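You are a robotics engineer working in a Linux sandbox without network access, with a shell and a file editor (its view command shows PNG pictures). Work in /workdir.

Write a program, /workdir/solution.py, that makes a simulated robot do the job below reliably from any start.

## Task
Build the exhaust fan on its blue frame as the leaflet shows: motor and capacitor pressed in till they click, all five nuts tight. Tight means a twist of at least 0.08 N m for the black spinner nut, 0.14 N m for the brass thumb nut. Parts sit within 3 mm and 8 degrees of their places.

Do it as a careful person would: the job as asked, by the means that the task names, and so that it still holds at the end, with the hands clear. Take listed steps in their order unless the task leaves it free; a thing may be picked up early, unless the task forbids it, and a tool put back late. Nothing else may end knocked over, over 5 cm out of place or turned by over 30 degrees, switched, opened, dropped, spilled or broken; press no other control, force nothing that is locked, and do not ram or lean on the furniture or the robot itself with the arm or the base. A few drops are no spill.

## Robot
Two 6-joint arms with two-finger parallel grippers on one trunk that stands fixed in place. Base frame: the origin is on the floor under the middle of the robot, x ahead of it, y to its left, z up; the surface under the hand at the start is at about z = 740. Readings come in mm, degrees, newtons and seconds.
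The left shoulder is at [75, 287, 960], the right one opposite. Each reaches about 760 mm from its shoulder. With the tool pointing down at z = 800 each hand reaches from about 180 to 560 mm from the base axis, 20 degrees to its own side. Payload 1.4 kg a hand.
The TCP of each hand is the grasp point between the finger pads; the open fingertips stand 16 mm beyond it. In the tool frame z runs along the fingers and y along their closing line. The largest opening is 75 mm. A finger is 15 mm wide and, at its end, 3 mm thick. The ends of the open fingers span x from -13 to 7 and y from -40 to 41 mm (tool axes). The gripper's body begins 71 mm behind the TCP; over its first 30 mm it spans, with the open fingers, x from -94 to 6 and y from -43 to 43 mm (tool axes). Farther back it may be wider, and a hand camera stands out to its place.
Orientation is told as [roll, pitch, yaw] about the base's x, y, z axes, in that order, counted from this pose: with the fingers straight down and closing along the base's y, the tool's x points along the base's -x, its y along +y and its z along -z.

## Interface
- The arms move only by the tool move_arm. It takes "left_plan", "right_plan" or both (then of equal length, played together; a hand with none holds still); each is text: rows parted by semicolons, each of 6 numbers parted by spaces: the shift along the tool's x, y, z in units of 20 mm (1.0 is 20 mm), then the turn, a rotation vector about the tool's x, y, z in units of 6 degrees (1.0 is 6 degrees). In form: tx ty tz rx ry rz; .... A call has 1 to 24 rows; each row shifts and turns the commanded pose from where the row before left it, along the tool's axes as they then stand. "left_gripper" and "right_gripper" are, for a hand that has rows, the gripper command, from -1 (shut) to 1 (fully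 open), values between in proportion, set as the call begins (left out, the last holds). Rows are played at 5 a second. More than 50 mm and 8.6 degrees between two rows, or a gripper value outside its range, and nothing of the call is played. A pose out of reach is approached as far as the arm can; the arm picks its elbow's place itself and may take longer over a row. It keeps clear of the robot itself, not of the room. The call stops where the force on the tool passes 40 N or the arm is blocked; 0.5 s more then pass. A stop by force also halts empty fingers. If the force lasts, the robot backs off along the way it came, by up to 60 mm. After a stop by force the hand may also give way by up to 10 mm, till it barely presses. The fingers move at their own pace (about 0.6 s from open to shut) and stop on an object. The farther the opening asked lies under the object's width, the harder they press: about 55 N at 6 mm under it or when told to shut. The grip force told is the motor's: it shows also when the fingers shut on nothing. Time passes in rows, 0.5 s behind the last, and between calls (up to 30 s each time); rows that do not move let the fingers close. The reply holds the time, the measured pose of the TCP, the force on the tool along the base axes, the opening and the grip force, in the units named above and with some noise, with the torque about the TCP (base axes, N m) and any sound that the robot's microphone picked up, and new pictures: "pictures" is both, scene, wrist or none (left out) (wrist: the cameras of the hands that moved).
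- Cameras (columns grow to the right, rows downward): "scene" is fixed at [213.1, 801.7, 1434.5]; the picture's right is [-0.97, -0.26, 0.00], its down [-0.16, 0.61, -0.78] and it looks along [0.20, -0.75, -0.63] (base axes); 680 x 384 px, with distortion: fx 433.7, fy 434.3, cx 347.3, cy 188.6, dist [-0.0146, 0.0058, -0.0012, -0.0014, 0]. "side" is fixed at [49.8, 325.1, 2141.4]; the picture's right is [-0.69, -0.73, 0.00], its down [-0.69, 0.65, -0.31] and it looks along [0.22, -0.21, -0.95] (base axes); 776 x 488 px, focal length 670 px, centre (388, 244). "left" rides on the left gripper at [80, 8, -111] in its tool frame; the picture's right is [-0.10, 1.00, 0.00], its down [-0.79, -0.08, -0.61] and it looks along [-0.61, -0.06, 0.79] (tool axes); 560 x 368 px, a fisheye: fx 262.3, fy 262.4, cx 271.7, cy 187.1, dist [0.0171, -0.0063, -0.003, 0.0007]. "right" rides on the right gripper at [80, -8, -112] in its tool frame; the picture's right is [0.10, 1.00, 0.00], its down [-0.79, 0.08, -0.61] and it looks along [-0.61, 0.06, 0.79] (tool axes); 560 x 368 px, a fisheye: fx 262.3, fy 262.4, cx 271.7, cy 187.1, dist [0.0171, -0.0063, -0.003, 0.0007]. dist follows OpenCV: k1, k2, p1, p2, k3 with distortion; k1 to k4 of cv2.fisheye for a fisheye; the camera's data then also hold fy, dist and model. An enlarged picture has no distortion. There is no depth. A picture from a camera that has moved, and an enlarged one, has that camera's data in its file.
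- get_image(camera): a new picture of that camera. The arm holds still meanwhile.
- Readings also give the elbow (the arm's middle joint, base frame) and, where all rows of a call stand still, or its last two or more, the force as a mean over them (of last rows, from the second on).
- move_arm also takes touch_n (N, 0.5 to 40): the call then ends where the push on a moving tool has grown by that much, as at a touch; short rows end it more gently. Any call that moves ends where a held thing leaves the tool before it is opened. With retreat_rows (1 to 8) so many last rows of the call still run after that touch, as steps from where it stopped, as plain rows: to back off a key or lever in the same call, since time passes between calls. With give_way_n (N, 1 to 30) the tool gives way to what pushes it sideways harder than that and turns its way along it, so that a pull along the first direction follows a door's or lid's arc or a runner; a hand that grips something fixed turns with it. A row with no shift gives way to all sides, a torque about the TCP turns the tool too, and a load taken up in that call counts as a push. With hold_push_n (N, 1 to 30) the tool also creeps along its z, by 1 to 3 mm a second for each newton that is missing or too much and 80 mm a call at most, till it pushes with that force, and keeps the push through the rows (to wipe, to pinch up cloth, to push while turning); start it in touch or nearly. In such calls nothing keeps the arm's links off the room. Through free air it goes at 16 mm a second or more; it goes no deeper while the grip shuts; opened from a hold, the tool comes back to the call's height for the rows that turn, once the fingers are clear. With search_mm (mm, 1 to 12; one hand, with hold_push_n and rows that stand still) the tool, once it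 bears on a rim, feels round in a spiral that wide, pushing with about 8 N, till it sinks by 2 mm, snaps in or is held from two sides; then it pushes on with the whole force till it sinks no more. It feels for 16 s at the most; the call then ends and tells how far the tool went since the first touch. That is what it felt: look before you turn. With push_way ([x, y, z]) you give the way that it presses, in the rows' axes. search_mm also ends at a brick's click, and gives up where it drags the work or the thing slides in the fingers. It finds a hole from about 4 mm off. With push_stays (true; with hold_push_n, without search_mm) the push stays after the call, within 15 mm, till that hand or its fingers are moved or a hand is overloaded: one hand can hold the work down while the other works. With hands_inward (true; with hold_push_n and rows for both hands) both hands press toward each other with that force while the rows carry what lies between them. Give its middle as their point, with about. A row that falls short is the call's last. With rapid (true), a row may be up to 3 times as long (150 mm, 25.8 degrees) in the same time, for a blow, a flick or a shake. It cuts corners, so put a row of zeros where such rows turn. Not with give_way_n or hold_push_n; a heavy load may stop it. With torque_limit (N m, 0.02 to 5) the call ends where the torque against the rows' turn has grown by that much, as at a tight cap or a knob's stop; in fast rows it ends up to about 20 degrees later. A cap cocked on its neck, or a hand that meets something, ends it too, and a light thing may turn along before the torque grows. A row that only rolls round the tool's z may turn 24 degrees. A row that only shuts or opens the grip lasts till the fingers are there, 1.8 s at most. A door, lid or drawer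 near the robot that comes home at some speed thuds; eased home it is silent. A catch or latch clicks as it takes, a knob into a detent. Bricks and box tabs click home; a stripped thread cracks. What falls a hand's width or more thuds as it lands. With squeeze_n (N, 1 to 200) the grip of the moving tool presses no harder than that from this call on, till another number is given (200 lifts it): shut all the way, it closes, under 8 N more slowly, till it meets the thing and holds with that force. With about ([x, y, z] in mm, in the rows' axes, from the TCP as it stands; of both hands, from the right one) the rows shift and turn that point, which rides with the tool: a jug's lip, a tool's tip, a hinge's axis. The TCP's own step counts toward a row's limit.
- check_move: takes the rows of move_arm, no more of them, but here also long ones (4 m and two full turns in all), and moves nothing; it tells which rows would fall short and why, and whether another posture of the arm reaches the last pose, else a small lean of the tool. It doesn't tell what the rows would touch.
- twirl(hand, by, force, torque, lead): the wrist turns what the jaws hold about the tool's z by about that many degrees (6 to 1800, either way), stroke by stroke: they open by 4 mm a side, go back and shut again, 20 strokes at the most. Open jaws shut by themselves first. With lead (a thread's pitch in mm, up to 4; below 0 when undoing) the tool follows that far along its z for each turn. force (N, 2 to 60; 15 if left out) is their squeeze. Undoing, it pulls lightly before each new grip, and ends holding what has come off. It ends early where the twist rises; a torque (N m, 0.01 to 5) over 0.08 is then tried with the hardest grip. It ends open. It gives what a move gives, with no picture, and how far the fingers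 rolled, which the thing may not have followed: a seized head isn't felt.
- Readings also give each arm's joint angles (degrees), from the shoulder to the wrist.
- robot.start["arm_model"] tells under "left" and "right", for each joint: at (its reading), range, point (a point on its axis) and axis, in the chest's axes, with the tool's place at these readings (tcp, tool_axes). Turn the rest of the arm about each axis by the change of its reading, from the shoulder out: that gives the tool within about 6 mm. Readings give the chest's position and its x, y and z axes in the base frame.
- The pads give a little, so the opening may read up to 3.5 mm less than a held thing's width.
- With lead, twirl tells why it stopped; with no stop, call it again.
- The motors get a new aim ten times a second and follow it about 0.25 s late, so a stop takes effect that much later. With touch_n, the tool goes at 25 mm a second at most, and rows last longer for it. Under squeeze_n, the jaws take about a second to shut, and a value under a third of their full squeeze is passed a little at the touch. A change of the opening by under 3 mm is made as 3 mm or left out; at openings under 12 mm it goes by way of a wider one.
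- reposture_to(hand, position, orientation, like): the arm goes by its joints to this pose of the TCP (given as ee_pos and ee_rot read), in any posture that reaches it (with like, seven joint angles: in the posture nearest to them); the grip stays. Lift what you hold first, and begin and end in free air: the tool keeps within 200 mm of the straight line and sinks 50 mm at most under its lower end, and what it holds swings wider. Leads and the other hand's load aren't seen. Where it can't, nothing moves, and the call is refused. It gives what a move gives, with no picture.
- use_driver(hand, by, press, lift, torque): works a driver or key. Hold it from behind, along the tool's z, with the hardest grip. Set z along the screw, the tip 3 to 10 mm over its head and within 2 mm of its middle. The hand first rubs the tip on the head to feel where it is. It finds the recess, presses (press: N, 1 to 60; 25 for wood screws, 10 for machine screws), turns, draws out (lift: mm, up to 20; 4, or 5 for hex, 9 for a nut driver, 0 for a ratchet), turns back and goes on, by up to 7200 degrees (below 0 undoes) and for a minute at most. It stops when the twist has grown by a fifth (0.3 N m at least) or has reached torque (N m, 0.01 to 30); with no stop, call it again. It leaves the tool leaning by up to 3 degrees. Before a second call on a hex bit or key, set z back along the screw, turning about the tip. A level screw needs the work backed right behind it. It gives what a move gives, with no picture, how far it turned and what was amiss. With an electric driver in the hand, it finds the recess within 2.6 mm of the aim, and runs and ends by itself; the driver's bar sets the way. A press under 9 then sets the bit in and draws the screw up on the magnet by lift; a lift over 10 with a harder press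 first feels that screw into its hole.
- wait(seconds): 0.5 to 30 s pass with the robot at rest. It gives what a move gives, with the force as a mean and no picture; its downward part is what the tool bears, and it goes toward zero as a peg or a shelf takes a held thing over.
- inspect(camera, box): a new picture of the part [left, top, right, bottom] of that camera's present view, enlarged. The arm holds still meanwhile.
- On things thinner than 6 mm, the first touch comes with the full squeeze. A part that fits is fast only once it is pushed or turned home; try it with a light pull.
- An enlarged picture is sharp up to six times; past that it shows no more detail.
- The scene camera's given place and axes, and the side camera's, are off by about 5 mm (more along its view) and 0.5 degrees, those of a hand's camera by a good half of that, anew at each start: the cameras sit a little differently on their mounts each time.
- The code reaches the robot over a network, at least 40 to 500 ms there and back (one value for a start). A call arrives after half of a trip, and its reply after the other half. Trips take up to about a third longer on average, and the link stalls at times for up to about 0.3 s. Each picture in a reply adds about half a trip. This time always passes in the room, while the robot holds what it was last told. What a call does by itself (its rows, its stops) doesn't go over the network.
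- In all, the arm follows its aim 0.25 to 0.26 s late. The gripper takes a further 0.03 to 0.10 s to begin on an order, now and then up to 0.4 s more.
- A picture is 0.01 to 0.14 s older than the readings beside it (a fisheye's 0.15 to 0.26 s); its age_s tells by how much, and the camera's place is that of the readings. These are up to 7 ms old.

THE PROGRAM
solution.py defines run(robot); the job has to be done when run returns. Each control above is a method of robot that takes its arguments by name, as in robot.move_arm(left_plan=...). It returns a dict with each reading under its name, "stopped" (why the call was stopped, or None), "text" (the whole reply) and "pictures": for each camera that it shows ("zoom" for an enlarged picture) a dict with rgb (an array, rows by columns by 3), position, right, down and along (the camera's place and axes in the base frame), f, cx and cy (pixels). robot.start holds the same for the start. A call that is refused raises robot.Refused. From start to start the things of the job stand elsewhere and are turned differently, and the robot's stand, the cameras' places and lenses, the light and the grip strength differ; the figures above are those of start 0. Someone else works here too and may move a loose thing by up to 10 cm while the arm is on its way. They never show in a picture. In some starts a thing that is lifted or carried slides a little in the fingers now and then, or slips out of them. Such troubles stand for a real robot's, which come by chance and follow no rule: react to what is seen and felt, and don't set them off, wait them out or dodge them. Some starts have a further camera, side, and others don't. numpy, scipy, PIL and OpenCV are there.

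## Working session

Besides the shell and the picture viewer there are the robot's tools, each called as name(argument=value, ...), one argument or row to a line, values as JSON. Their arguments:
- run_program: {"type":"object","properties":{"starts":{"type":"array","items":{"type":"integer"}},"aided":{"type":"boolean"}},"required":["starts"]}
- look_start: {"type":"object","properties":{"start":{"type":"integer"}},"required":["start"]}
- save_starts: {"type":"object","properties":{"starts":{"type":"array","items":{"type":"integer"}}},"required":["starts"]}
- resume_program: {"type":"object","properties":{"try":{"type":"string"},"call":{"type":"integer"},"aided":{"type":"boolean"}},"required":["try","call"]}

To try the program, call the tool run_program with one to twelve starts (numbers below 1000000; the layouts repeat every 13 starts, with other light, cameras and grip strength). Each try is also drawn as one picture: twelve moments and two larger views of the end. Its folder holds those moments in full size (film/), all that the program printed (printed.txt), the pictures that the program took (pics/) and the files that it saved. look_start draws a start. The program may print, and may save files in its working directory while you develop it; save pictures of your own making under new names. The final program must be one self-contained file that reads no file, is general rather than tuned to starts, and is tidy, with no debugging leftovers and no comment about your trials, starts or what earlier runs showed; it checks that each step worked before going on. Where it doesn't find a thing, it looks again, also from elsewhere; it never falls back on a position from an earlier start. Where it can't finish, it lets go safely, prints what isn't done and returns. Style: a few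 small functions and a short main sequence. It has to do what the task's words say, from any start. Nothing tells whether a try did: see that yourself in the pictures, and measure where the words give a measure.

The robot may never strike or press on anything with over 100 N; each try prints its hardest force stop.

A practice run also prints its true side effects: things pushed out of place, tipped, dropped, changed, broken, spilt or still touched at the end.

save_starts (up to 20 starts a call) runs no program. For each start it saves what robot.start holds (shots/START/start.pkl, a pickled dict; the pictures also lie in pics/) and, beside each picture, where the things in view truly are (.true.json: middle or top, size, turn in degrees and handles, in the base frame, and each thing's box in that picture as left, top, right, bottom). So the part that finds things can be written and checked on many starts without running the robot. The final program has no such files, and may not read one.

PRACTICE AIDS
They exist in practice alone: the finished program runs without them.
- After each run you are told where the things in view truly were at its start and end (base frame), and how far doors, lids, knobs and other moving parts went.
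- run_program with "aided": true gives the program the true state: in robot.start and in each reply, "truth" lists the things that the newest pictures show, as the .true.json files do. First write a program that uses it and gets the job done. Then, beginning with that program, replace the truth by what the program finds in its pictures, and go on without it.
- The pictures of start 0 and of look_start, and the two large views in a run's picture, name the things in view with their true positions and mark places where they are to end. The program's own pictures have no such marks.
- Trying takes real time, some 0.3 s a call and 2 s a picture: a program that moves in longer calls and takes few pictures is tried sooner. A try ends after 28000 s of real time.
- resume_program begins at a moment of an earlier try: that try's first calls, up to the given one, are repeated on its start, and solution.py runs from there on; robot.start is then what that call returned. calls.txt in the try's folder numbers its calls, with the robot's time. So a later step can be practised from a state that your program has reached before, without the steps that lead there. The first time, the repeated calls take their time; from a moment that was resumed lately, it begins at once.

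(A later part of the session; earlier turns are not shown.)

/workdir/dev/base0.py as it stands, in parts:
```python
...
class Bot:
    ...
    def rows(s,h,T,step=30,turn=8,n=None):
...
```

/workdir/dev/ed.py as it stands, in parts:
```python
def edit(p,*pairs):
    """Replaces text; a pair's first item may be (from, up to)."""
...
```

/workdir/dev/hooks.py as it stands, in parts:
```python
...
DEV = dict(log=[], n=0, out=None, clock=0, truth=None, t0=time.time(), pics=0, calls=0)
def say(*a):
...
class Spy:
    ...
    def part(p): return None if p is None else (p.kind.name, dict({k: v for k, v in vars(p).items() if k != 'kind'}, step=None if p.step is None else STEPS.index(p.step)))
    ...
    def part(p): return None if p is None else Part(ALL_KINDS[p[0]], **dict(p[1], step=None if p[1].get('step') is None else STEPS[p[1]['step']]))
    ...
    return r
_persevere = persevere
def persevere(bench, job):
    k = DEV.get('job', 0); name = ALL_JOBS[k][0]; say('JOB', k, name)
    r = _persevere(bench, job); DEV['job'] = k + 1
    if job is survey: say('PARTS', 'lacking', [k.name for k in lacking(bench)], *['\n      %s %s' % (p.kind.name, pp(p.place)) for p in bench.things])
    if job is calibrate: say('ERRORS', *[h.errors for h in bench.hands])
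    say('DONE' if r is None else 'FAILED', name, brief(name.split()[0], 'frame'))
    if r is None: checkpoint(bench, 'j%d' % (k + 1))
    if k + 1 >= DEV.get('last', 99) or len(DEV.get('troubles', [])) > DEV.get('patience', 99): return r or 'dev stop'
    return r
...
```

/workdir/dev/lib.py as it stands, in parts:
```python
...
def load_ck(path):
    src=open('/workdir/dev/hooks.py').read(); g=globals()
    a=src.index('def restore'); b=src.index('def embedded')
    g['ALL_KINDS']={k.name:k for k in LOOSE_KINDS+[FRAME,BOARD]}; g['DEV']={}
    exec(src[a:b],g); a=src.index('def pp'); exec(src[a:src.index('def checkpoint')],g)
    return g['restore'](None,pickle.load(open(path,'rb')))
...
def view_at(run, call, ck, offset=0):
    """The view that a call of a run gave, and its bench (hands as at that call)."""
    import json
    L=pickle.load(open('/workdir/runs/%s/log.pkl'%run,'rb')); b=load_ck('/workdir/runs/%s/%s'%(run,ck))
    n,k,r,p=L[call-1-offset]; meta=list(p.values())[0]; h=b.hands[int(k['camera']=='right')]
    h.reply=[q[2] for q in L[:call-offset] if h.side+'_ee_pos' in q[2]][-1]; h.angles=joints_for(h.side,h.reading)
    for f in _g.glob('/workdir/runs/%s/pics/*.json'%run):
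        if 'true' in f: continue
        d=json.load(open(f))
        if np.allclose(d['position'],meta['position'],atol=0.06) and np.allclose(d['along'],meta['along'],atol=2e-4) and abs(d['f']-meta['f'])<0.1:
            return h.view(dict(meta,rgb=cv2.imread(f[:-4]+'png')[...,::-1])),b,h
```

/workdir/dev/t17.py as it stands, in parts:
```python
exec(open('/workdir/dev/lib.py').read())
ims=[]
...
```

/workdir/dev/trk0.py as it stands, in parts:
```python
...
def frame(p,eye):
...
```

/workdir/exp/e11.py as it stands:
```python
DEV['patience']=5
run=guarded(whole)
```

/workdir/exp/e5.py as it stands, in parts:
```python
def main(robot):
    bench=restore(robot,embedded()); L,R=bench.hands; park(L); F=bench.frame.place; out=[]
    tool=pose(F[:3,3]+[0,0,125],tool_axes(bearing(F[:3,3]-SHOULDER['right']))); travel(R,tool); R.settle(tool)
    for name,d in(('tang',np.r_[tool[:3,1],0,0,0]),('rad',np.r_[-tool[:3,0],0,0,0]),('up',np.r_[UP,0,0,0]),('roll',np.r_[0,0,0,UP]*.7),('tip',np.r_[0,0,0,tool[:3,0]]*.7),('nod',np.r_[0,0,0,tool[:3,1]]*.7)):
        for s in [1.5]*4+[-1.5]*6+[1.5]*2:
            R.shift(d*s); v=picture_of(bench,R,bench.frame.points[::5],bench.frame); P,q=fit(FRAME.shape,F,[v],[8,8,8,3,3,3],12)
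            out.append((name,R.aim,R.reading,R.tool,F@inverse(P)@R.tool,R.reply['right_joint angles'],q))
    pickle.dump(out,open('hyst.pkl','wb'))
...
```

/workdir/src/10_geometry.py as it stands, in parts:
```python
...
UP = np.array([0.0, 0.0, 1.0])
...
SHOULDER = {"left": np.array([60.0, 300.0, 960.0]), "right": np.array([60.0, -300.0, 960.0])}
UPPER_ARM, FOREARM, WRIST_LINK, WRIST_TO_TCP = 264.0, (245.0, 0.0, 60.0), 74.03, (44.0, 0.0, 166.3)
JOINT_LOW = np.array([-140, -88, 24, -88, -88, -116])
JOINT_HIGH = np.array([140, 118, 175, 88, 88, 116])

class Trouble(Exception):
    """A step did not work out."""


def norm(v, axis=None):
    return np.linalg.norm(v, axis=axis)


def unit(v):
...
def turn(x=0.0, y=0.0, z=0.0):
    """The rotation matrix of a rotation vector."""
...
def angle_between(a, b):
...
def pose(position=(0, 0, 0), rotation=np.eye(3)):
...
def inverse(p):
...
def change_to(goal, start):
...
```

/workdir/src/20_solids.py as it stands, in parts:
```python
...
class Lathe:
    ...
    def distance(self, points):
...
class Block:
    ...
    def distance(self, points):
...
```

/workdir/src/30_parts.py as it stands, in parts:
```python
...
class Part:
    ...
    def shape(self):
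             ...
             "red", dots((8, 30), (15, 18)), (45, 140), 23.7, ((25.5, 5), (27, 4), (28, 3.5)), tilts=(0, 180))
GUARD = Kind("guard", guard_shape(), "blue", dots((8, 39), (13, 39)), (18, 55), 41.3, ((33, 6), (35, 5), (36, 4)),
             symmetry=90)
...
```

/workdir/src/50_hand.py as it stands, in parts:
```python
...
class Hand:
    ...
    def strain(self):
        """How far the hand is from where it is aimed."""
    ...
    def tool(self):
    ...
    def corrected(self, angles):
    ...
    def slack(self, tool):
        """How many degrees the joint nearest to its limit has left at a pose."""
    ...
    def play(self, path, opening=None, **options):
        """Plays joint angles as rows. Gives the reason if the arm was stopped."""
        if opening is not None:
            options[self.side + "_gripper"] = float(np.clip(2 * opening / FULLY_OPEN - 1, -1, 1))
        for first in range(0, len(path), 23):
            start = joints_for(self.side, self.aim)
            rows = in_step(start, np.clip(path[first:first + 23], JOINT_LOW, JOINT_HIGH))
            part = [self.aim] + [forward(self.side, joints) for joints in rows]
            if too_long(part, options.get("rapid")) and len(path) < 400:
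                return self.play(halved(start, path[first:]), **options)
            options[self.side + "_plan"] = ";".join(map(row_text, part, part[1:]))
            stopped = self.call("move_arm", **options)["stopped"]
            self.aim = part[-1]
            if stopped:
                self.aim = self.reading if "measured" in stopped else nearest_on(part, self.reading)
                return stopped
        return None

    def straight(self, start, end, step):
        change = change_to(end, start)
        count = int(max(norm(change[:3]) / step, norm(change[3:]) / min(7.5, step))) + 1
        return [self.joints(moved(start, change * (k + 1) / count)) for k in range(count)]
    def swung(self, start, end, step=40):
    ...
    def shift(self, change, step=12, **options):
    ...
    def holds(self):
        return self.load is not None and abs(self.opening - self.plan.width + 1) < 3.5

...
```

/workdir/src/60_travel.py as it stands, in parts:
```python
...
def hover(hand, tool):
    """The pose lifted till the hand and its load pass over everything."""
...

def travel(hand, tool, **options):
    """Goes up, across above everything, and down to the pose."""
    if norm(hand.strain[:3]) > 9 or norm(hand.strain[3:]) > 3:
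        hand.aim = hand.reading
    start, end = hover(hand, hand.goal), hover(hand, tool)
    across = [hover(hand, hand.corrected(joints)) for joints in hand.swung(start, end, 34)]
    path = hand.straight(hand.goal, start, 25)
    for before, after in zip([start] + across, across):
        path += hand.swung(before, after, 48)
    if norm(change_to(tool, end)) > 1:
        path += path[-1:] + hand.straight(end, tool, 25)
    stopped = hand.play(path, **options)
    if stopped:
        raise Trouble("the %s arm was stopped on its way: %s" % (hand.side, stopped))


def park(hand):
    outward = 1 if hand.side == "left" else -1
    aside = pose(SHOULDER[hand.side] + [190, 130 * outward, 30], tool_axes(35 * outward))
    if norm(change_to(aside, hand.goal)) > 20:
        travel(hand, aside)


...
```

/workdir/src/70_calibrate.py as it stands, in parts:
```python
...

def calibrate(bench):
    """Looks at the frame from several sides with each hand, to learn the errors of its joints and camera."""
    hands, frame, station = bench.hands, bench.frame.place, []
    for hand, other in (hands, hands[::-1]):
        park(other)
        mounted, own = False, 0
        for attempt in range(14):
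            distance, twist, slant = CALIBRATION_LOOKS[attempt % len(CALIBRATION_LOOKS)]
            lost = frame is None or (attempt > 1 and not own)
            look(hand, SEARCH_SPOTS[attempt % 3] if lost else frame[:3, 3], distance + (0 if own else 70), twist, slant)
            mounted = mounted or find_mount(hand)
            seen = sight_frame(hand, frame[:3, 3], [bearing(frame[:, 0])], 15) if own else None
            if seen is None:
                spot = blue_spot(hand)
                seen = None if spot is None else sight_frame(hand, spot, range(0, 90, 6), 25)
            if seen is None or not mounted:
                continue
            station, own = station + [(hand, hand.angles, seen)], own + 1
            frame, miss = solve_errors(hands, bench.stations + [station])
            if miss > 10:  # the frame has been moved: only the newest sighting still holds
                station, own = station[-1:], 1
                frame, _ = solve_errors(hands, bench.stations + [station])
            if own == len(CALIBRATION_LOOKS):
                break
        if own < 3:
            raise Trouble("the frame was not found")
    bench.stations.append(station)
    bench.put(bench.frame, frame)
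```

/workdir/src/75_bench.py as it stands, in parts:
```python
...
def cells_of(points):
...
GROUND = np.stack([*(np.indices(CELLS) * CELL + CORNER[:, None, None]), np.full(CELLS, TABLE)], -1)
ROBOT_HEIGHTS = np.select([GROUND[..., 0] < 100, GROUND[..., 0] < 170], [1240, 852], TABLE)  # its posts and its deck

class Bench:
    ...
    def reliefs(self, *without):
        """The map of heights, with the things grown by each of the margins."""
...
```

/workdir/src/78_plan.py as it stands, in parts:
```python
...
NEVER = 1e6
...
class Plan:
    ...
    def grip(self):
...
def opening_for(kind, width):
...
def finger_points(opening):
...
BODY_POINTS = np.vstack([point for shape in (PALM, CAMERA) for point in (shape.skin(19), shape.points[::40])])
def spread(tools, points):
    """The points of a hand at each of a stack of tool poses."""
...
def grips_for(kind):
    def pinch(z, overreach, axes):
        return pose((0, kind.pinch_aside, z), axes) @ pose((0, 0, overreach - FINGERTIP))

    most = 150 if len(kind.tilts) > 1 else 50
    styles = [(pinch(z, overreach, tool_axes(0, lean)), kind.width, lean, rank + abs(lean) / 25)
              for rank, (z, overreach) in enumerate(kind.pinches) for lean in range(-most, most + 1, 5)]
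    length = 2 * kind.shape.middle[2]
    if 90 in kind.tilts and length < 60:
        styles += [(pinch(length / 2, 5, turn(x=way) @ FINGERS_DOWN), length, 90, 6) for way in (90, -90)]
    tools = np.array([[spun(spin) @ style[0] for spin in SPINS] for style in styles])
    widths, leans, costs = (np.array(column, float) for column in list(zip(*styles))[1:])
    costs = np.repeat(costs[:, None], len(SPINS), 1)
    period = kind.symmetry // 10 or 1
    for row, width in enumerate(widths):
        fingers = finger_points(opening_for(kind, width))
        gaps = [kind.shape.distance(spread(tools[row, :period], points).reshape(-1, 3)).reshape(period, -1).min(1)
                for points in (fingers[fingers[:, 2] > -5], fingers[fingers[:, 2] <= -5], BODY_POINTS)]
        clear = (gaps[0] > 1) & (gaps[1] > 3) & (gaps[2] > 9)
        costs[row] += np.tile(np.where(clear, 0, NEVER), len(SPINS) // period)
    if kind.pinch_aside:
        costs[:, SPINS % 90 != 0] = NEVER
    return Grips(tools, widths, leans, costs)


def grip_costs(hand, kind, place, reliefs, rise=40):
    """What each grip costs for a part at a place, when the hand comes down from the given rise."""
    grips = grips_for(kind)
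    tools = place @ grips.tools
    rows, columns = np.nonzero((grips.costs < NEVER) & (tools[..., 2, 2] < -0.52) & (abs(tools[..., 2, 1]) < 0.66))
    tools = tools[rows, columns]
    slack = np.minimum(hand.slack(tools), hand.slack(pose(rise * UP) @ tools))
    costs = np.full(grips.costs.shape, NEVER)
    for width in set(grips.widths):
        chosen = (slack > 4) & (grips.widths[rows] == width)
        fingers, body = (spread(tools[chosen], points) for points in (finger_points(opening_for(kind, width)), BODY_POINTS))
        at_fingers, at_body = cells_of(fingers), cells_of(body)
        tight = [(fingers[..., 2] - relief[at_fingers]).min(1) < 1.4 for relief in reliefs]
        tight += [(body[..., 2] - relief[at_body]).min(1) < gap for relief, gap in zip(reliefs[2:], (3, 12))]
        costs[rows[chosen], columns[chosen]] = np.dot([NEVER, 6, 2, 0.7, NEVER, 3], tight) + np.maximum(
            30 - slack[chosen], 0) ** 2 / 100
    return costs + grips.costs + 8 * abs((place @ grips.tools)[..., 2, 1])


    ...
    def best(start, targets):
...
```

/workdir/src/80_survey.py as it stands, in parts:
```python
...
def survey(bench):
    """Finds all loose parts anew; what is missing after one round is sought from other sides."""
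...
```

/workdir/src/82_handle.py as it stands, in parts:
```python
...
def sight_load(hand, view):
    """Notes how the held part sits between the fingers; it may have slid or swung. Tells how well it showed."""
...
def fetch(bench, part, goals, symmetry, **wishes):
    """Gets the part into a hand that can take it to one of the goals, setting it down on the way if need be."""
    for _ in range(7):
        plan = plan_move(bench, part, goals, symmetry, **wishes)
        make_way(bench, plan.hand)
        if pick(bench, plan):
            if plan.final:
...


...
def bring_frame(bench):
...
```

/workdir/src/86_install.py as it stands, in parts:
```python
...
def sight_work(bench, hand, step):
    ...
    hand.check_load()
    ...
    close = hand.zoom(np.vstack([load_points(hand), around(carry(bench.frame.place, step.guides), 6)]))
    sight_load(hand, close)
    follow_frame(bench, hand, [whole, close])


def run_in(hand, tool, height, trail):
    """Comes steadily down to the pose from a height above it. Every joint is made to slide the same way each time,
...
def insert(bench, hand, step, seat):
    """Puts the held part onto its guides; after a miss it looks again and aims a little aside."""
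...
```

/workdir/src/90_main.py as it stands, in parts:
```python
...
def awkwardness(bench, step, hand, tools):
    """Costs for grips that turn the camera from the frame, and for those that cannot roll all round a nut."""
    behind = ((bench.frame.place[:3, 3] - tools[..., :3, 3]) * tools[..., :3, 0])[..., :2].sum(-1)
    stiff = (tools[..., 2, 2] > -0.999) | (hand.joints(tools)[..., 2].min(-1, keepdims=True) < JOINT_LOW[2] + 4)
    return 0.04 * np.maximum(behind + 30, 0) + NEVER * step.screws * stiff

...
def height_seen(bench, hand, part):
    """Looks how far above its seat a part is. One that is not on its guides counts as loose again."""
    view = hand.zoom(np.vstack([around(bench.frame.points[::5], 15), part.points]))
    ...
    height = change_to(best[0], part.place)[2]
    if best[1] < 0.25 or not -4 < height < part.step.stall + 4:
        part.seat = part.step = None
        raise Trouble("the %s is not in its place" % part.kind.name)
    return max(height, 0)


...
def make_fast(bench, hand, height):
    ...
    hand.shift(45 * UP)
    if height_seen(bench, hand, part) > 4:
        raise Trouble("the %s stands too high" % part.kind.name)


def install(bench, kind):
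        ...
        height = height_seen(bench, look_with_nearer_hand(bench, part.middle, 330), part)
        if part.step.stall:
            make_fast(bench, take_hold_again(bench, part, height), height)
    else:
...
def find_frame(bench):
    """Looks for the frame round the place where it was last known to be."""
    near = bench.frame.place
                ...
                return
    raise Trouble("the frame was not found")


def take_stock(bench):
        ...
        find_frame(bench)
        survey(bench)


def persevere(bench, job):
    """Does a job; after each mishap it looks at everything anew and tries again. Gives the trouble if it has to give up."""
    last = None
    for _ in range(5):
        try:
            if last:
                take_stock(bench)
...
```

```bash
cd /workdir && grep -B9 -A3 "TROUBLE" runs/042_start2/dev.txt | cut -c1-215; python3 dev/log.py 042_start2 862 869 0 | cut -c1-230
```

```text
1482.2 #845 DONE thumb nut [([443.0, 78.0, 835.0], 112.0, 0), ([376.0, 13.0, 791.0], 179.0, 0)]
1482.2 #845 CHECKPOINT j17
1482.2 #845 JOB 17 thumb nut
1482.2 #845 PLAN thumb nut left via [477.5 135.1 740.0|t0.2 b-134 y-0.0] -> [320.0 -250.0 740.0|t0.0 b0 y50.0] w 22.5 lean 35 -> 35 j [-11.  50.  86.  45. -36.  86.] [-65.  67.  56.  26.   8. -14.]
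1492.9 #849   examine thumb nut mark 0.77 [480.2 132.5 738.4|t0.6 b33 y0.0] moved [ 2.8 -2.6 -1.6 -0.4  0.6  0. ]
1497.7 #854   examine thumb nut mark 0.64 [480.8 132.8 738.2|t0.6 b47 y0.1] moved [ 0.6  0.3 -1.9 -0.2 -0.   0.1]
1503.9 #860   sink 6 left [-1.02  0.72 -0.4   0.19  0.38  0.39]
1507.9 #863   picked thumb nut width 21.4 force [ 6.3 -1.3 -3. ] held [ 6.73  0.   19.9 ] nominal [ 6.02  0.   19.9 ]
1516.1 #867   load share 0.48 held [ 6.98  0.42 20.16] [-31.05  25.27 -96.73] width 21.4
1520.1 #868 TROUBLE something is in the way of the left hand ['install', 'put_in', 'fetch', 'set_down', 'sink_traced', 'sink_to', 'nudge']
1533.5 #873   load share 0.48 held [ 7.03  0.5  20.1 ] [-31.11  25.11 -96.69] width 21.4
1539.7 #877   sink 4 left [ 1.4  -0.29 -0.08 -0.17 -0.14  0.08]
1541.7 #878 STOPPED move_arm stopped in row 6 (left hand): the force on the tool changed by as much as was asked; the commanded pose now lies on the row's line, as far along as the tool got
--
2139.3 #1146     sweep -109->110 v16 [ 4.3  7.4 -1. ] Tz 0.08 w 21.8  
2148.2 #1148     sweep -109->110 v16 [ 6.6  7.5 -0.5] Tz 0.04 w 21.6  
2164.1 #1151     sweep -109->109 v7 [ 6.2  6.3 -1.2] Tz 0.04 w 21.4  
2179.4 #1154 STOPPED move_arm stopped in row 9 (right hand): the torque grew by the amount asked; the commanded pose is now the measured one
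2179.4 #1154     sweep -109->96 v7 [ 4.7  6.5 -1.5] Tz -0.3 w 21.4 STOP 
2186.5 #1158     sweep -110->-110 v2 [ 5.6 -0.2  3.6] Tz 0.42 w 21.4  
2192.1 #1163   frame share 0.67 moved [-1.7  2.8  0.9 -0.1  0.   0.6] [377.3 5.9 741.5|t0.1 b-70 y178.1] [([368.0, 12.0, 791.0], 179.0, 0)]
2192.1 #1163   SEAT share 0.35 [-0.1  0.1  1.7 -0.   0.   0. ] 87
2192.1 #1163   SEAT share 0.54 [-0.2  0.2  0.  -0.  -0.  -0. ] 87
2192.1 #1163 TROUBLE the thumb nut stands too high ['<module>', 'run', 'whole', 'run', 'persevere', 'persevere', 'install', 'make_fast']
2207.3 #1169   frame share 0.87 moved [-4.1  1.1  0.1 -0.  -0.  -0.4] [373.2 7.0 740.1|t0.0 b172 y177.8] [([368.0, 12.0, 791.0], 179.0, 0)]
2207.3 #1170   frame share 1.00 moved [ 0.1  0.  -0.2  0.   0.1  0. ] [373.3 7.0 739.9|t0.0 b-30 y177.8] [([368.0, 12.0, 791.0], 179.0, 0)]
2217.2 #1174 TOOK STOCK [373.3 7.0 739.9|t0.0 b-30 y177.8] lacking []
862 1506.0 move_ l {'n': 1, 'sum': [0.0, 0.0, 0.0, 0.0, 0.0, 0.0]} [476.5, 152.4, 761.1] [-3.8, -37.2, -95.2] F [0.5, -1.2, 1.7] T [0.13, 0.02, -0.06] w 21.4 
863 1507.9 move_ l {'n': 6, 'sum': [-24.1, -2.8, -31.7, 0.0, 0.0, 0.0]} [476.3, 152.5, 794.7] [-4.4, -37.2, -94.6] F [6.3, -1.3, -3.0] T [0.05, -0.05, -0.02] w 21.4 
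864 1513.2 move_ l {'n': 24, 'sum': [-307.4, -248.4, 55.3, -24.2, 2.8, -45.1]} [340.3, -224.7, 905.8] [-1.3, -32.2, -46.1] F [-2.3, 4.7, 0.2] T [0.07, 0.06, -0.09] w 21.4 
      left hand out of reach, approached as far as the arm can: row 22 (row 22: the arm can't take that pose from this posture; short by 9.0 mm and 1.0 degrees)
865 1514.9 move_ l {'n': 5, 'sum': [49.5, 2.0, 72.2, 0.0, 0.0, 0.0]} [341.6, -224.9, 818.1] [-1.1, -31.9, -45.9] F [-5.0, 9.5, 0.1] T [0.09, 0.08, -0.02] w 21.4 
866 1516.1 wait r {'seconds': 0.5} [257.6, -427.2, 991.3] [1.8, -1.8, -37.2] F [0.7, 0.8, -0.3] T [0.02, -0.04, 0.0] w 25.1 
867 inspect {'camera': 'left', 'box': [223, 120, 303, 200]} [(array([ 261.3, -129. ,  869.8]), 0.237)]
868 1520.1 move_ l {'n': 4, 'sum': [21.2, -9.2, 22.9, 0.8, -0.2, 0.8]} [331.8, -228.1, 788.2] [-1.4, -32.5, -46.6] F [-0.2, 1.6, 3.2] T [0.11, 0.02, -0.04] w 21.4 
869 1521.4 wait r {'seconds': 0.5} [257.6, -427.1, 991.3] [1.8, -1.8, -37.2] F [0.2, -0.3, -0.3] T [0.0, 0.01, -0.02] w 25.1 
```

```bash
cd /workdir && grep -B6 -A2 "TROUBLE" runs/042_start0/dev.txt | cut -c1-200 | sed -n '4,50p'; python3 dev/log.py 042_start0 1236 1241 0 | cut -c1-230
```

```text
 535.5 #337   sink 5 left [-0.65  0.98 -0.9   0.1   0.16  0.32]
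 539.1 #340   picked motor width 7.4 force [ 0.   0.3 -7.2] held [ 0.81  0.   60.21] nominal [ 0.   0.  59.3]
 541.2 #341 STOPPED move_arm stopped in row 4 (left hand): the held thing left the tool; the commanded pose is now the measured one
 541.2 #341 TROUBLE the left arm was stopped on its way: stopped in row 4 (left hand): the held thing left the tool; the commanded pose is now the measured one ['whole', 'run', 'persevere', 'persevere
 553.4 #348   frame share 0.86 moved [ 0.4  1.7  0.2  0.  -0.   0. ] [327.1 54.0 740.2|t0.1 b-137 y-0.1] [([332.0, 51.0, 791.0], -1.0, 0)]
 553.4 #349   frame share 0.85 moved [ 0.3  0.1  0.3  0.  -0.  -0. ] [327.4 54.1 740.5|t0.1 b-139 y-0.1] [([332.0, 51.0, 791.0], -1.0, 0)]
--
1595.3 #974   examine thumb nut mark 0.71 [483.8 -210.0 737.7|t0.2 b28 y-0.1] moved [ 2.2  0.6 -2.3  0.2  0.1 -0.1]
1598.6 #978   examine thumb nut mark 0.51 [483.1 -210.2 736.6|t0.3 b-33 y-0.2] moved [-0.7 -0.2 -3.4  0.2  0.1 -0.1]
1598.6 #978   examine thumb nut mark 0.50 [483.1 -210.1 736.6|t0.2 b-43 y-0.2] moved [-0.7 -0.1  1.6  0.2  0.  -0.1]
1598.6 #978   examine thumb nut mark 0.14 [481.6 -225.4 744.4|t0.3 b-15 y-0.1] moved [ -2.3 -15.4  -0.6   0.1   0.1  -0.1]
1602.7 #982   sink 4 left [-0.11 -0.57 -0.33 -0.16 -0.34  0.12]
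1606.8 #985 STOPPED move_arm stopped in row 6 (right hand): the held thing left the tool; the commanded pose is now the measured one
1606.8 #985 TROUBLE the thumb nut has slipped out of the fingers ['persevere', 'persevere', 'install', 'put_in', 'fetch', 'pick', 'check_load']
1620.3 #992   frame share 1.00 moved [ 0.2  2.2  0.8  0.   0.  -0.1] [332.9 50.3 740.8|t0.0 b-24 y-4.1] [([338.0, 47.0, 791.0], -5.0, 0)]
1620.3 #993   frame share 1.00 moved [-0.6  0.5  0.   0.1  0.  -0.2] [332.3 50.7 740.9|t0.1 b-60 y-4.2] [([338.0, 47.0, 791.0], -5.0, 0)]
--
2119.8 #1231   rehearse off [ -49.9 -431.3  -73.5    0.2    4.6   19.5] trail [ 199.08  118.86 -236.8   105.58    2.83  267.13]
2120.8 #1234   load share 0.89 held [ 0.95 -0.28 20.48] [ -0.02   1.74 -10.25] width 21.4
2120.8 #1234   frame share 0.51 moved [-3.3  1.5 -0.3 -0.1  0.5  7.7] [328.4 59.9 740.6|t1.3 b0 y18.0] [([330.0, 50.0, 791.0], 0.0, 0)]
2126.1 #1235   RAN IN thumb nut entry 13.1 rel [  48.2 -423.2  -49.3] [-1.2  5.1 11.9] F [ 0.2 -0.7 -0.2] strain [-397.8  169.  -290.7] w 21.4
2126.1 #1235   LOWER in rel [  48.2 -423.2  -49.3] [-1.2  5.1 11.9] F [ 0.2 -0.7 -0.2] strain [-397.8  169.  -290.7] w 21.4 
2139.4 #1238     sweep 0->79 v16 [159.6  10.2  31.5] Tz 0.01 w 21.4  
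2153.1 #1241 TROUBLE something is in the way of the right hand ['persevere', 'persevere', 'install', 'make_fast', 'screw_down', 'swing_back', 'settle', 'nudge']
2167.2 #1249   frame share 0.61 moved [ -4.   -6.6   1.2   0.1   0.  -17.6] [324.4 53.3 741.2|t0.1 b-77 y0.4] [([330.0, 50.0, 791.0], 0.0, 0)]
2167.2 #1250   frame share 1.00 moved [ 0.1  0.  -0.2 -0.1  0.1  0.2] [324.4 53.3 741.0|t0.1 b-27 y0.6] [([330.0, 50.0, 791.0], 0.0, 0)]
2179.3 #1254 TOOK STOCK [324.4 53.3 741.0|t0.1 b-27 y0.6] lacking []
2187.3 #1258   frame share 1.00 moved [-0.9  1.7 -0.3  0.   0.1  0. ] [323.5 55.0 740.7|t0.2 b-26 y0.6] [([330.0, 50.0, 791.0], 0.0, 0)]
2187.3 #1258   SEAT share 0.13 [ 0.2 -0.3  1.2  0.   0.  -0. ] 85
2187.3 #1258   SEAT share 0.15 [ 0.2 -0.3  1.4  0.   0.  -0. ] 85
2187.3 #1258 TROUBLE the thumb nut is not in its place ['<module>', 'run', 'whole', 'run', 'persevere', 'persevere', 'install', 'height_seen']
2197.7 #1263   frame share 1.00 moved [ 1.2 -1.7  1.  -0.   0.   0. ] [324.7 53.3 741.0|t0.0 b64 y0.6] [([330.0, 50.0, 791.0], 0.0, 0)]
2197.7 #1264   frame share 1.00 moved [-0.3  0.3 -0.1 -0.   0.1  0.2] [324.4 53.5 740.9|t0.1 b27 y0.8] [([330.0, 50.0, 791.0], 0.0, 0)]
1236 2128.8 move_ r {'rapid': True, 'torque_limit': 0.15, 'right_gripper': -1.0, 'n': 24, 'sum': [-468.0, -506.1, -305.9, -50.6, 25.8, 47.9]} [395.0, -323.2, 876.9] [6.7, 17.9, -3.9] F [-1.7, 0.1, -0.3] T [-0.1, -0.06, -0.02] w 21
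      right hand out of reach, approached as far as the arm can: row 10 (row 10: joint 4 at its end (1 is at the shoulder); short by 10.0 mm and 1.0 degrees)
1237 2135.0 move_ r {'rapid': True, 'torque_limit': 0.15, 'right_gripper': -1.0, 'n': 24, 'sum': [-0.4, -0.2, -0.3, 1.4, -0.2, 45.0]} [379.0, -317.4, 885.5] [-13.2, 21.9, -51.7] F [8.9, -1.3, -0.6] T [0.04, 0.03, 0.04] w 21.4 
1238 2139.4 move_ r {'rapid': True, 'torque_limit': 0.15, 'right_gripper': -1.0, 'n': 19, 'sum': [-0.4, 0.0, -0.2, 1.1, -0.1, 35.2]} [378.6, -318.4, 885.6] [-24.3, 10.0, -86.7] F [8.3, -2.8, -1.0] T [0.07, 0.07, 0.01] w 21.4 
1239 2145.5 move_ r {'rapid': True, 'right_gripper': 0.05473965287049398, 'n': 24, 'sum': [-0.9, 3.8, -0.1, -1.7, 2.4, -123.0]} [376.8, -317.4, 884.2] [22.2, 14.2, 37.4] F [8.1, -0.2, -1.2] T [-0.03, 0.04, -0.03] w 39.4 
      heard: thud
1240 2149.7 move_ r {'rapid': True, 'right_gripper': 0.05473965287049398, 'n': 22, 'sum': [-2.8, 0.3, -0.3, -0.3, 0.3, -98.5]} [376.8, -315.8, 885.6] [19.6, -19.0, 111.0] F [7.9, 0.0, 0.3] T [-0.04, 0.08, -0.02] w 39.4 
      right hand out of reach, approached as far as the arm can: row 18 (row 18: joint 4, 6 at its end (1 is at the shoulder); short by 1.0 mm and 5.0 degrees)
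1241 2153.1 move_ r {'n': 14, 'sum': [-13.8, 162.9, 11.4, 9.7, 8.2, 7.5]} [222.8, -353.5, 924.0] [11.1, -9.5, 105.7] F [3.7, 1.0, 0.5] T [0.04, 0.03, -0.08] w 39.4 
```

```bash
cd /workdir && python3 - <<'E'
exec(open('/workdir/dev/lib.py').read())
import re,collections
kinds=collections.Counter()
for run in sorted(_g.glob('runs/04[012]_start*')):
    if not os.path.exists(run+'/log.pkl'): continue
    L=pickle.load(open(run+'/log.pkl','rb')); last=-99
    for i,(n,k,r,p) in enumerate(L,1):
        for l in r['text'].split('\n'):
            if l and not l.startswith(('left_','right_','chest','clock','truth')): kinds[re.sub(r'-?[\d.]+','#',l)[:110]]+=1
        m=re.search(r'(left|right) hand out of reach[^\n]*',r['text'])
        if m:
            if i-last>25: print(run[5:],i,len(k[m[1]+'_plan'].split(';')),m[0][57:190],r[m[1]+'_joint angles'],r['stopped'])
            last=i
for k,v in kinds.most_common(30): print(v,k)
print([k for k in L[5][2].keys()])
E
```

```text
042_start0 1219 24 : row 2 (row 2: the arm would meet the robot's body; short by 13.0 mm and 0.0 degrees) [-8.1, 1.0, 0.0, 143.6, 37.0, 89.8, 1.1] None
042_start11 403 24 : row 5 (row 5: joint 4 at its end (1 is at the shoulder); short by 7.0 mm and 0.0 degrees) [-14.5, 40.9, 0.0, 84.3, 86.6, 81.3, 12.4] None
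042_start2 864 24  row 22 (row 22: the arm can't take that pose from this posture; short by 9.0 mm and 1.0 degrees) [63.0, 68.3, 0.0, 18.1, 62.2, 97.7, 14.4] None
3141 right joints allow a turn about the tool's z of: [#, #]
2162 # times; it has an f, cx and cy of its own
2160 left joints allow a turn about the tool's z of: [#, #]
428 taken
258 stops so far: #, the hardest at # N
42 stopped in row # (right hand): the force on the tool changed by as much as was asked; the commanded pose now l
19 stopped in row # (left hand): the force on the tool changed by as much as was asked; the commanded pose now li
19 stopped in row # (right hand): the torque grew by the amount asked; the commanded pose is now the measured one
14 heard: snap
12 stopped in row # (left hand): the torque grew by the amount asked; the commanded pose is now the measured one
8 stopped in row # (right hand): the force on the tool passed its limit at # N (the readings are from after the 
3 heard: thud
3 stopped in row # (right hand): the held thing left the tool; the commanded pose is now the measured one
3 right hand out of reach, approached as far as the arm can: row # (row #: the arm would meet the robot's body; 
3 right hand out of reach, approached as far as the arm can: row # (row #: joint # at its end (# is at the shoul
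2 stopped in row # (left hand): the held thing left the tool; the commanded pose is now the measured one
2 heard: thud, thud
1 right hand out of reach, approached as far as the arm can: row # (row #: joint #, # at its end (# is at the sh
1 left hand out of reach, approached as far as the arm can: row # (row #: the arm can't take that pose from this
['stopped', 'text', '2.65 times; it has an f, cx and cy of its own', 'truth']
```

```bash
cd /workdir && for r in 041_start7 041_start18 041_start22 042_start0 042_start2; do echo $r; grep "RAN IN" runs/$r/dev.txt | sed -E 's/.*#([0-9]+) +RAN IN (\w+).* F \[(.*)\] strain \[(.*)\].*/\1 \4/' | awk '{printf "%s(%.0f,%.0f,%.0f) ", $1,$2,$3,$4}'; echo; done; python3 dev/log.py 042_start0 1213 1221 0 | cut -c1-200; grep -h "picked" runs/04[012]*/dev.txt | sed -E 's/.*picked (.*) width ([0-9.]+).*/\1 \2/' | awk '{w=$NF; $NF=""; a[$0]=a[$0]" "w} END{for(k in a) print k, a[k]}' | cut -c1-260
```

```text
041_start7
453(2,5,2) 523(4,-4,2) 557(-3,3,2) 588(-1,3,2) 622(-2,4,1) 684(2,-2,-3) 717(-2,1,-4) 750(-6,-1,-7) 783(-4,-1,-4) 817(2,-2,-4) 852(3,-2,-6) 921(-2,-5,-1) 987(5,-0,-1) 1045(5,2,-4) 1117(-0,1,-4) 
041_start18
290(0,4,-2) 394(8,-4,-2) 425(-4,1,4) 514(0,2,0) 583(2,-0,-2) 647(0,2,2) 684(0,-1,2) 713(1,0,0) 747(2,1,-4) 817(-1,-1,-6) 850(1,0,-5) 883(-0,-0,-6) 946(3,0,-0) 1010(1,-3,-0) 1118(-0,5,1) 
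041_start22
301(-1,1,7) 408(1,-1,-2) 444(2,-3,-7) 477(4,-3,-6) 509(2,-2,-8) 568(1,-1,-0) 600(4,1,0) 633(0,1,-2) 668(4,1,2) 702(3,-0,-2) 733(4,0,-1) 774(-1,3,1) 836(3,2,-9) 842(4,2,-8) 848(5,3,-3) 913(4,1,1) 977(5,0,-2) 
042_start0
452(1,1,-0) 550(5,-2,-0) 588(0,3,-3) 618(2,4,-0) 650(1,2,-3) 706(-0,-2,-1) 742(4,-2,-3) 773(-3,2,-1) 806(-3,4,2) 843(2,0,-3) 877(2,-0,-4) 939(-2,2,-3) 1101(0,2,-6) 1165(2,5,-4) 1235(-398,169,-291) 1309(4,1,0) 1315(4,3,2) 
042_start2
315(2,-1,-6) 412(2,0,-8) 448(2,2,-4) 480(-3,-2,-3) 514(1,2,-6) 581(2,-1,-5) 612(-7,3,-7) 618(-6,4,-3) 650(-8,0,-4) 681(-10,1,-5) 721(0,-1,-5) 753(2,-3,-5) 814(0,-1,-2) 976(-4,6,-2) 1068(1,-2,-2) 1130(0,0,-3) 
1213 2079.9 move_ r {'n': 1, 'sum': [0.2, -0.5, 2.0, 0.1, -0.1, -0.2]} [236.0, -323.6, 762.4] [0.3, -1.0, -9.8] F [-1.7, 1.9, 3.1] T [-0.04, 0.07, -0.03] w 33.3 
1214 2080.7 move_ r {'n': 1, 'sum': [1.0, -0.3, 0.9, 0.1, 0.0, -0.2]} [235.5, -323.4, 760.7] [0.3, -1.1, -9.8] F [-0.5, 1.3, 3.8] T [-0.01, 0.09, -0.07] w 33.3 
1215 2081.5 move_ r {'n': 1, 'sum': [0.7, -0.3, -0.0, 0.1, 0.1, -0.2]} [235.4, -323.1, 760.2] [0.2, -1.1, -9.4] F [-0.7, 0.4, 3.0] T [-0.03, 0.06, -0.04] w 33.3 
1216 2082.5 move_ r {'right_gripper': -1.0, 'n': 1, 'sum': [0.0, 0.0, 0.0, 0.0, 0.0, 0.0]} [235.3, -323.1, 760.3] [0.2, -1.0, -9.3] F [-1.7, -0.1, 5.5] T [-0.05, 0.01, -0.05] w 21.4 
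1217 2083.3 move_ r {'n': 1, 'sum': [0.0, 0.0, 0.0, 0.0, 0.0, 0.0]} [235.3, -323.1, 760.3] [0.2, -1.0, -9.3] F [-1.8, -0.2, 6.3] T [-0.02, -0.03, -0.03] w 21.4 
1218 2085.1 move_ r {'n': 6, 'sum': [0.0, 0.3, -40.1, 0.0, 0.0, -0.0]} [237.6, -323.5, 799.3] [0.2, -1.5, -9.1] F [1.2, -0.5, -3.4] T [0.02, -0.07, -0.03] w 21.4 
1219 2086.2 move_ r {'n': 24, 'sum': [161.6, 377.6, -101.4, -1.0, 1.8, 28.5]} [223.6, -321.8, 820.2] [0.1, 1.6, -9.2] F [-1.8, 0.5, -2.3] T [0.0, -0.03, 0.0] w 21.4 
      right hand out of reach, approached as far as the arm can: row 2 (row 2: the arm would meet the robot's body; short by 13.0 mm and 0.0 degrees)
1220 2087.0 move_ r {'n': 1, 'sum': [-0.2, -0.3, 15.6, 0.0, 0.0, 0.0]} [218.8, -321.4, 807.0] [0.2, 2.5, -9.2] F [-0.5, -0.3, 1.4] T [0.03, 0.06, -0.05] w 21.4 
1221 2088.1 wait r {'seconds': 0.5} [221.5, -321.8, 806.1] [0.2, 1.9, -9.2] F [0.0, 0.0, 1.7] T [0.0, 0.03, -0.01] w 21.4 
spacer   12.9 12.7 12.7 12.7 12.6 12.2 12.1 12.4 12.9 12.0 12.6 12.9 12.8 12.2 12.2 12.5 12.2 12.8 12.2 12.8 12.3 12.2 12.2 12.1
duct   18.2 18.2 18.2 18.3 18.2 18.2
thumb nut   21.6 21.7 21.8 21.3 21.6 21.7 21.8 21.8 21.4 21.6 21.8 21.6 21.3 21.6 21.3 21.5 21.5 21.8 21.8 21.2 21.5 21.1 21.4 21.1 21.8 21.8 21.4 21.8 21.6 21.7 21.4 21.3 21.3 21.6 21.7 21.6
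frame   56.5 58.2 58.3 56.6 58.9 58.0 56.6 56.5 58.1 56.8
capacitor   18.6 18.6 18.7 18.5 18.5 18.4 18.4 19.0 18.5 19.0 18.3 18.8 18.9 18.9 18.6 19.1 18.9 18.7 18.5 18.5 18.5
guard   42.6 42.1 42.6 42.3 42.6 42.1
motor   7.2 7.6 7.5 7.3 7.0 7.4 7.6 7.3 7.5 7.2 7.4 7.4 7.4 7.4 7.4 7.3 7.3 7.5 9.9
collar   16.9 16.1 15.8 16.8 15.7 16.5 16.0 16.0
spinner nut   25.0 24.7 24.7 24.6 24.6 25.0 24.8
rotor   22.7 22.8 22.6 22.1 21.2 22.3 21.8 21.8 22.0 21.5 21.8 22.4 21.4 22.6 22.5 21.4
```

```bash
cd /workdir && python3 - <<'E'
exec(open('/workdir/dev/lib.py').read())
import re,collections
out=collections.defaultdict(list)
for run in sorted(_g.glob('runs/04[012]_start*')):
    plan=None
    for l in open(run+'/dev.txt'):
        m=re.search(r'PLAN (.+?) (left|right) (final|via).*-> \[.*\|t(\S+) .*lean \d+ -> (\d+)',l)
        if m: plan=(m[1],float(m[5]),float(m[4])); 
        m=re.search(r'load share (\S+) held \[(.*?)\] \[(.*?)\]',l)
        if m and plan and plan[2]<3:
            v=np.array(m[3].split(),float); out[plan[0]].append((round(abs(angle_between(turn(*v)[:,2],UP)-plan[1]),1),float(m[1]),run[5:]))
for k,v in out.items(): print(k,len(v),'median',np.median([a[0] for a in v]),sorted(v)[-3:], 'least share',min(a[1] for a in v))
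E
```

```text
collar 14 median 1.0 [(np.float64(1.2), 0.75, '041_start7'), (np.float64(1.3), 0.73, '041_start22'), (np.float64(1.3), 0.74, '041_start7')] least share 0.67
rotor 21 median 0.4 [(np.float64(0.7), 0.8, '042_start2'), (np.float64(2.5), 0.73, '041_start18'), (np.float64(3.5), 0.74, '041_start18')] least share 0.7
frame 9 median 0.3 [(np.float64(0.4), 0.76, '042_start4'), (np.float64(0.4), 0.79, '041_start7'), (np.float64(0.5), 0.86, '040_start2')] least share 0.44
motor 29 median 0.2 [(np.float64(1.1), 0.6, '040_start1'), (np.float64(12.0), 0.38, '042_start4'), (np.float64(18.3), 0.43, '042_start4')] least share 0.38
capacitor 41 median 0.5 [(np.float64(20.2), 0.71, '042_start11'), (np.float64(20.2), 0.72, '042_start11'), (np.float64(20.6), 0.61, '042_start11')] least share 0.32
spinner nut 13 median 0.2 [(np.float64(0.6), 0.75, '041_start22'), (np.float64(1.2), 0.84, '041_start18'), (np.float64(1.5), 0.86, '041_start18')] least share 0.69
spacer 52 median 0.3 [(np.float64(1.9), 0.76, '040_start2'), (np.float64(1.9), 0.78, '040_start2'), (np.float64(2.0), 0.75, '040_start2')] least share 0.69
duct 12 median 0.6000000000000001 [(np.float64(1.8), 0.98, '040_start2'), (np.float64(2.9), 0.81, '041_start18'), (np.float64(4.0), 0.98, '041_start18')] least share 0.81
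guard 12 median 0.6 [(np.float64(0.8), 0.72, '042_start2'), (np.float64(1.6), 0.74, '040_start2'), (np.float64(1.6), 0.77, '040_start2')] least share 0.72
thumb nut 64 median 0.5 [(np.float64(1.7), 0.53, '040_start2'), (np.float64(1.7), 0.89, '042_start0'), (np.float64(2.1), 0.72, '041_start7')] least share 0.43
```

```bash
cd /workdir && grep -h "not where it was\|did not stay" runs/04[01]*/dev.txt | cut -c1-100; for r in 040_start2 041_start7 041_start18 041_start22 042_start0 042_start2; do echo $r $(grep "PLAN" runs/$r/dev.txt | awk '{print $4}' | tr '\n' ' '); done; python3 - <<'E'
exec(open('/workdir/dev/lib.py').read())
# jumps of loose things in the truth while no hand is near
for run in sorted(_g.glob('runs/04[012]_start*')):
    L=pickle.load(open(run+'/log.pkl','rb')); seen={}
    for i,(n,k,r,p) in enumerate(L,1):
        for t in r.get('truth') or []:
            nm=t['name']
            if 'spacer' in nm or 'thumb' in nm or 'centre' not in t: continue
            c=np.array(t['centre'])
            if nm in seen and 12<norm(c-seen[nm][0])<130 and abs(c[2]-seen[nm][0][2])<2 and c[2]<795: print(run[5:],seen[nm][1],i,nm,seen[nm][0],c)
            seen[nm]=c,i
E
```

```text
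 759.9 #381 TROUBLE the capacitor is not where it was ['run', 'persevere', 'persevere', 'install', '
1122.8 #540 TROUBLE the capacitor is not where it was ['run', 'persevere', 'persevere', 'install', '
 197.2 #101 TROUBLE the rotor is not where it was ['whole', 'run', 'persevere', 'persevere', 'bring_
2301.0 #1205 TROUBLE the frame is not where it was ['whole', 'run', 'persevere', 'persevere', 'insta
2316.5 #1211 TROUBLE the frame is not where it was ['run', 'persevere', 'persevere', 'take_stock', '
2328.3 #1215 TROUBLE the frame is not where it was ['run', 'persevere', 'persevere', 'take_stock', '
2340.0 #1219 TROUBLE the frame is not where it was ['run', 'persevere', 'persevere', 'take_stock', '
2352.0 #1223 TROUBLE the frame is not where it was ['run', 'persevere', 'persevere', 'take_stock', '
2363.6 #1227 TROUBLE the frame is not where it was ['run', 'persevere', 'persevere', 'take_stock', '
1371.3 #757 TROUBLE the duct is not where it was ['run', 'persevere', 'persevere', 'install', 'put_i
040_start2 rotor rotor frame motor motor capacitor capacitor capacitor capacitor collar rotor spinner spacer spacer spacer spacer duct guard thumb thumb thumb thumb thumb thumb thumb
041_start7 thumb collar rotor frame frame motor motor motor capacitor capacitor collar rotor spinner spacer spacer spacer spacer duct guard thumb thumb thumb thumb thumb
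041_start18 rotor frame motor motor capacitor capacitor capacitor collar rotor rotor spinner spinner spacer spacer spacer spacer duct duct guard thumb thumb thumb thumb thumb
041_start22 rotor frame motor motor capacitor capacitor capacitor capacitor collar rotor spinner spacer spacer spacer spacer duct guard thumb thumb thumb thumb
042_start0 rotor frame motor motor motor capacitor capacitor capacitor capacitor collar rotor spinner spacer spacer spacer spacer duct guard thumb thumb thumb thumb thumb thumb thumb thumb
042_start2 rotor frame motor motor capacitor capacitor capacitor collar rotor spinner spacer spacer spacer spacer duct guard thumb thumb thumb thumb thumb thumb thumb thumb thumb
040_start1 376 377 small round capacitor [ 556. -180.  750.] [ 603. -200.  750.]
040_start1 377 378 small round capacitor [ 603. -200.  750.] [ 619. -213.  750.]
040_start2 97 98 small red rotor [394.  12. 755.] [401.   0. 755.]
040_start2 98 99 small red rotor [401.   0. 755.] [425. -38. 755.]
041_start18 753 754 cream duct ring [377. 337. 756.] [343. 378. 756.]
042_start0 329 330 cream duct ring [375. 307. 756.] [322. 310. 756.]
042_start0 330 331 cream duct ring [322. 310. 756.] [282. 312. 756.]
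042_start4 370 371 yellow shaft collar [ 265. -224.  746.] [ 252. -228.  746.]
```

```bash
cd /workdir && python3 - <<'E'
import sys; sys.path.insert(0,'dev')
from ed import edit
edit('src/10_geometry.py',
("np.array([-140, -88, 24, -88, -88, -116])","np.array([-140, -85, 30, -85, -85, -115])"),
("np.array([140, 118, 175, 88, 88, 116])","np.array([140, 115, 172, 85, 85, 115])"),
('''    """A step did not work out."""
''','''    """A step did not work out."""


class OutOfReach(Trouble):
    """The arm did not follow its rows."""
'''))
edit('src/50_hand.py',
("""                return stopped
        return None
""","""                return stopped
            if "out of reach" in self.reply["text"] or norm(self.strain[:3]) > 40:
                self.aim = self.reading
                raise OutOfReach("the %s arm could not go where it was sent" % self.side)
        return None
"""),
("abs(self.opening - self.plan.width + 1) < 3.5","-4.5 < self.opening - self.plan.width < 1.2"))
edit('src/60_travel.py',
(("def travel(","def park("),'''def route(hand, tool):
    """The joint angles of a way up, across above everything, and down to the pose."""
    start, end = hover(hand, hand.goal), hover(hand, tool)
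    across = [hover(hand, hand.corrected(joints)) for joints in hand.swung(start, end, 34)]
    path = hand.straight(hand.goal, start, 25)
    for before, after in zip([start] + across, across):
        path += hand.swung(before, after, 48)
    if norm(change_to(tool, end)) > 1:
        path += path[-1:] + hand.straight(end, tool, 25)
    return path


def travel(hand, tool, **options):
    """Goes to the pose; where the arm can't go on, it first steps toward the middle of its reach."""
    if norm(hand.strain[:3]) > 12 or norm(hand.strain[3:]) > 3:
        hand.aim = hand.reading
    for _ in range(4):
        try:
            stopped = hand.play(route(hand, tool), **options)
        except OutOfReach:
            outward = (hand.tool[:3, 3] - SHOULDER[hand.side]) * [1, 1, 0]
            hand.shift(30 * np.sign(340 - norm(outward)) * unit(outward) + 10 * UP)
            continue
        if stopped:
            raise Trouble("the %s arm was stopped on its way: %s" % (hand.side, stopped))
        return
    raise Trouble("the %s arm finds no way" % hand.side)


'''))
edit('src/75_bench.py',("GROUND[..., 0] < 100,","GROUND[..., 0] < 120,"))
edit('src/30_parts.py',("(18, 55), 41.3,","(18, 55), 43,"))
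edit('src/78_plan.py',
("""        fingers, body = (spread(tools[chosen], points) for points in (finger_points(opening_for(kind, width)), BODY_POINTS))
        at_fingers, at_body = cells_of(fingers), cells_of(body)
        tight = [(fingers[..., 2] - relief[at_fingers]).min(1) < 1.4 for relief in reliefs]
        tight += [(body[..., 2] - relief[at_body]).min(1) < gap for relief, gap in zip(reliefs[2:], (3, 12))]
        costs[rows[chosen], columns[chosen]] = np.dot([NEVER, 6, 2, 0.7, NEVER, 3], tight) + np.maximum(
            30 - slack[chosen], 0) ** 2 / 100
""","""        opened, shut, body = (gaps(tools[chosen], points, reliefs) for points in (
            finger_points(opening_for(kind, width)), finger_points(width), BODY_POINTS))
        crowding = np.dot([NEVER, 6, 2, 0.7], opened < 1.4) + np.dot([NEVER, 3], shut[:2] < 1.4)
        crowding += NEVER * (body[2] < 3) + 3 * (body[3] < 12)
        costs[rows[chosen], columns[chosen]] = crowding + np.maximum(28 - slack[chosen], 0) ** 2 / 100
"""),
("def grip_costs(",'''def gaps(tools, points, reliefs):
    """How high the points of a hand stay above each relief, at each of the tool's poses."""
    points = spread(tools, points)
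    cells = cells_of(points)
    return np.array([(points[..., 2] - relief[cells]).min(1) for relief in reliefs])


def grip_costs('''),
("""        gaps = [kind.shape.distance(spread(tools[row, :period], points).reshape(-1, 3)).reshape(period, -1).min(1)
""","""        away = [kind.shape.distance(spread(tools[row, :period], points).reshape(-1, 3)).reshape(period, -1).min(1)
"""),
("(gaps[0] > 1) & (gaps[1] > 3) & (gaps[2] > 9)","(away[0] > 1) & (away[1] > 3) & (away[2] > 9)"),
("chosen = (slack > 4)","chosen = (slack > 3)"))
edit('src/86_install.py',
("""    sight_load(hand, close)
""","""    sight_load(hand, close)
    if norm(change_to(hand.load.held, inverse(hand.plan.grip))[3:]) > 9 and step.kind.symmetry or angle_between(
            hand.load.held[:3, 2], hand.plan.grip[2, :3]) > 9:
        raise Trouble("the %s has swung in the fingers" % step.kind.name)
"""))
edit('src/86_install.py',
("""    if norm(change_to(hand.load.held, inverse(hand.plan.grip))[3:]) > 9 and step.kind.symmetry or angle_between(
            hand.load.held[:3, 2], hand.plan.grip[2, :3]) > 9:
""","""    if angle_between(hand.load.held[:3, 2], inverse(hand.plan.grip)[:3, 2]) > 9:
"""))
edit('src/90_main.py',
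('''    """Costs for grips that turn the camera from the frame, and for those that cannot roll all round a nut."""''',
 '''    """Costs for grips that turn the camera from the frame, that lean far, or that cannot roll all round a nut."""'''),
("""    return 0.04 * np.maximum(behind + 30, 0) + NEVER""","""    lean = np.degrees(np.arccos(np.minimum(-tools[..., 2, 2], 1)))
    return 0.04 * np.maximum(behind + 30, 0) + np.maximum(lean - 20, 0) + NEVER"""),
('''    """Looks how far above its seat a part is. One that is not on its guides counts as loose again."""''',
 '''    """Looks how far above its seat a part is. Gives None if it is not on its guides."""'''),
("""    if best[1] < 0.25 or not -4 < height < part.step.stall + 4:
        part.seat = part.step = None
        raise Trouble("the %s is not in its place" % part.kind.name)
    return max(height, 0)
""","""    return max(height, 0) if best[1] > 0.25 and -4 < height < part.step.stall + 4 else None
"""),
("""    if height_seen(bench, hand, part) > 4:
        raise Trouble("the %s stands too high" % part.kind.name)
""","""    height = height_seen(bench, hand, part)
    if height is None or height > 4:
        raise Trouble("the %s is not seen on its seat" % part.kind.name)
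"""),
("""        if part.step.stall:
""","""        if height is None:
            part.seat = part.step = None
            raise Trouble("the %s is not in its place" % kind.name)
        if part.step.stall:
"""),
('''    """Looks for the frame round the place where it was last known to be."""''','''    """Looks for the frame round the place where it was last known to be, and then all over the table."""'''),
("""    raise Trouble("the frame was not found")
""","""    calibrate(bench)
"""),
("""        survey(bench)


def persevere""","""        survey(bench)
    if bench.site is not None and not bench.built and norm(change_to(bench.site, bench.frame.place)[:2]) > 25:
        bring_frame(bench)


def persevere"""),
("for _ in range(5):\n        try:\n            if last","for _ in range(7):\n        try:\n            if last"))
edit('exp/e11.py',("DEV['patience']=5","DEV['patience']=7"))
edit('dev/hooks.py',("""    r = _persevere(bench, job); DEV""","""    r = _persevere(bench, telling(job)); DEV"""),
("_persevere = persevere\n","""def telling(job):
    def f(bench):
        try: return job(bench)
        except Trouble: raise
        except Exception as e:
            say('TROUBLE-ERROR', traceback.format_exc()); DEV['troubles'] = DEV.get('troubles', []) + ['#%d %r' % (DEV['calls'], e)]; raise
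    return f
take_stock = telling(take_stock)
_persevere = persevere
""")) if '_persevere = persevere' in open('dev/hooks.py').read() else None
E
grep -n "persevere" exp/e11.py dev/hooks.py | head; cat exp/e11.py | head -20
```

```text
dev/hooks.py:140:_persevere = persevere
dev/hooks.py:141:def persevere(bench, job):
dev/hooks.py:143:    r = _persevere(bench, telling(job)); DEV['job'] = k + 1
DEV['patience']=7
run=guarded(whole)
```

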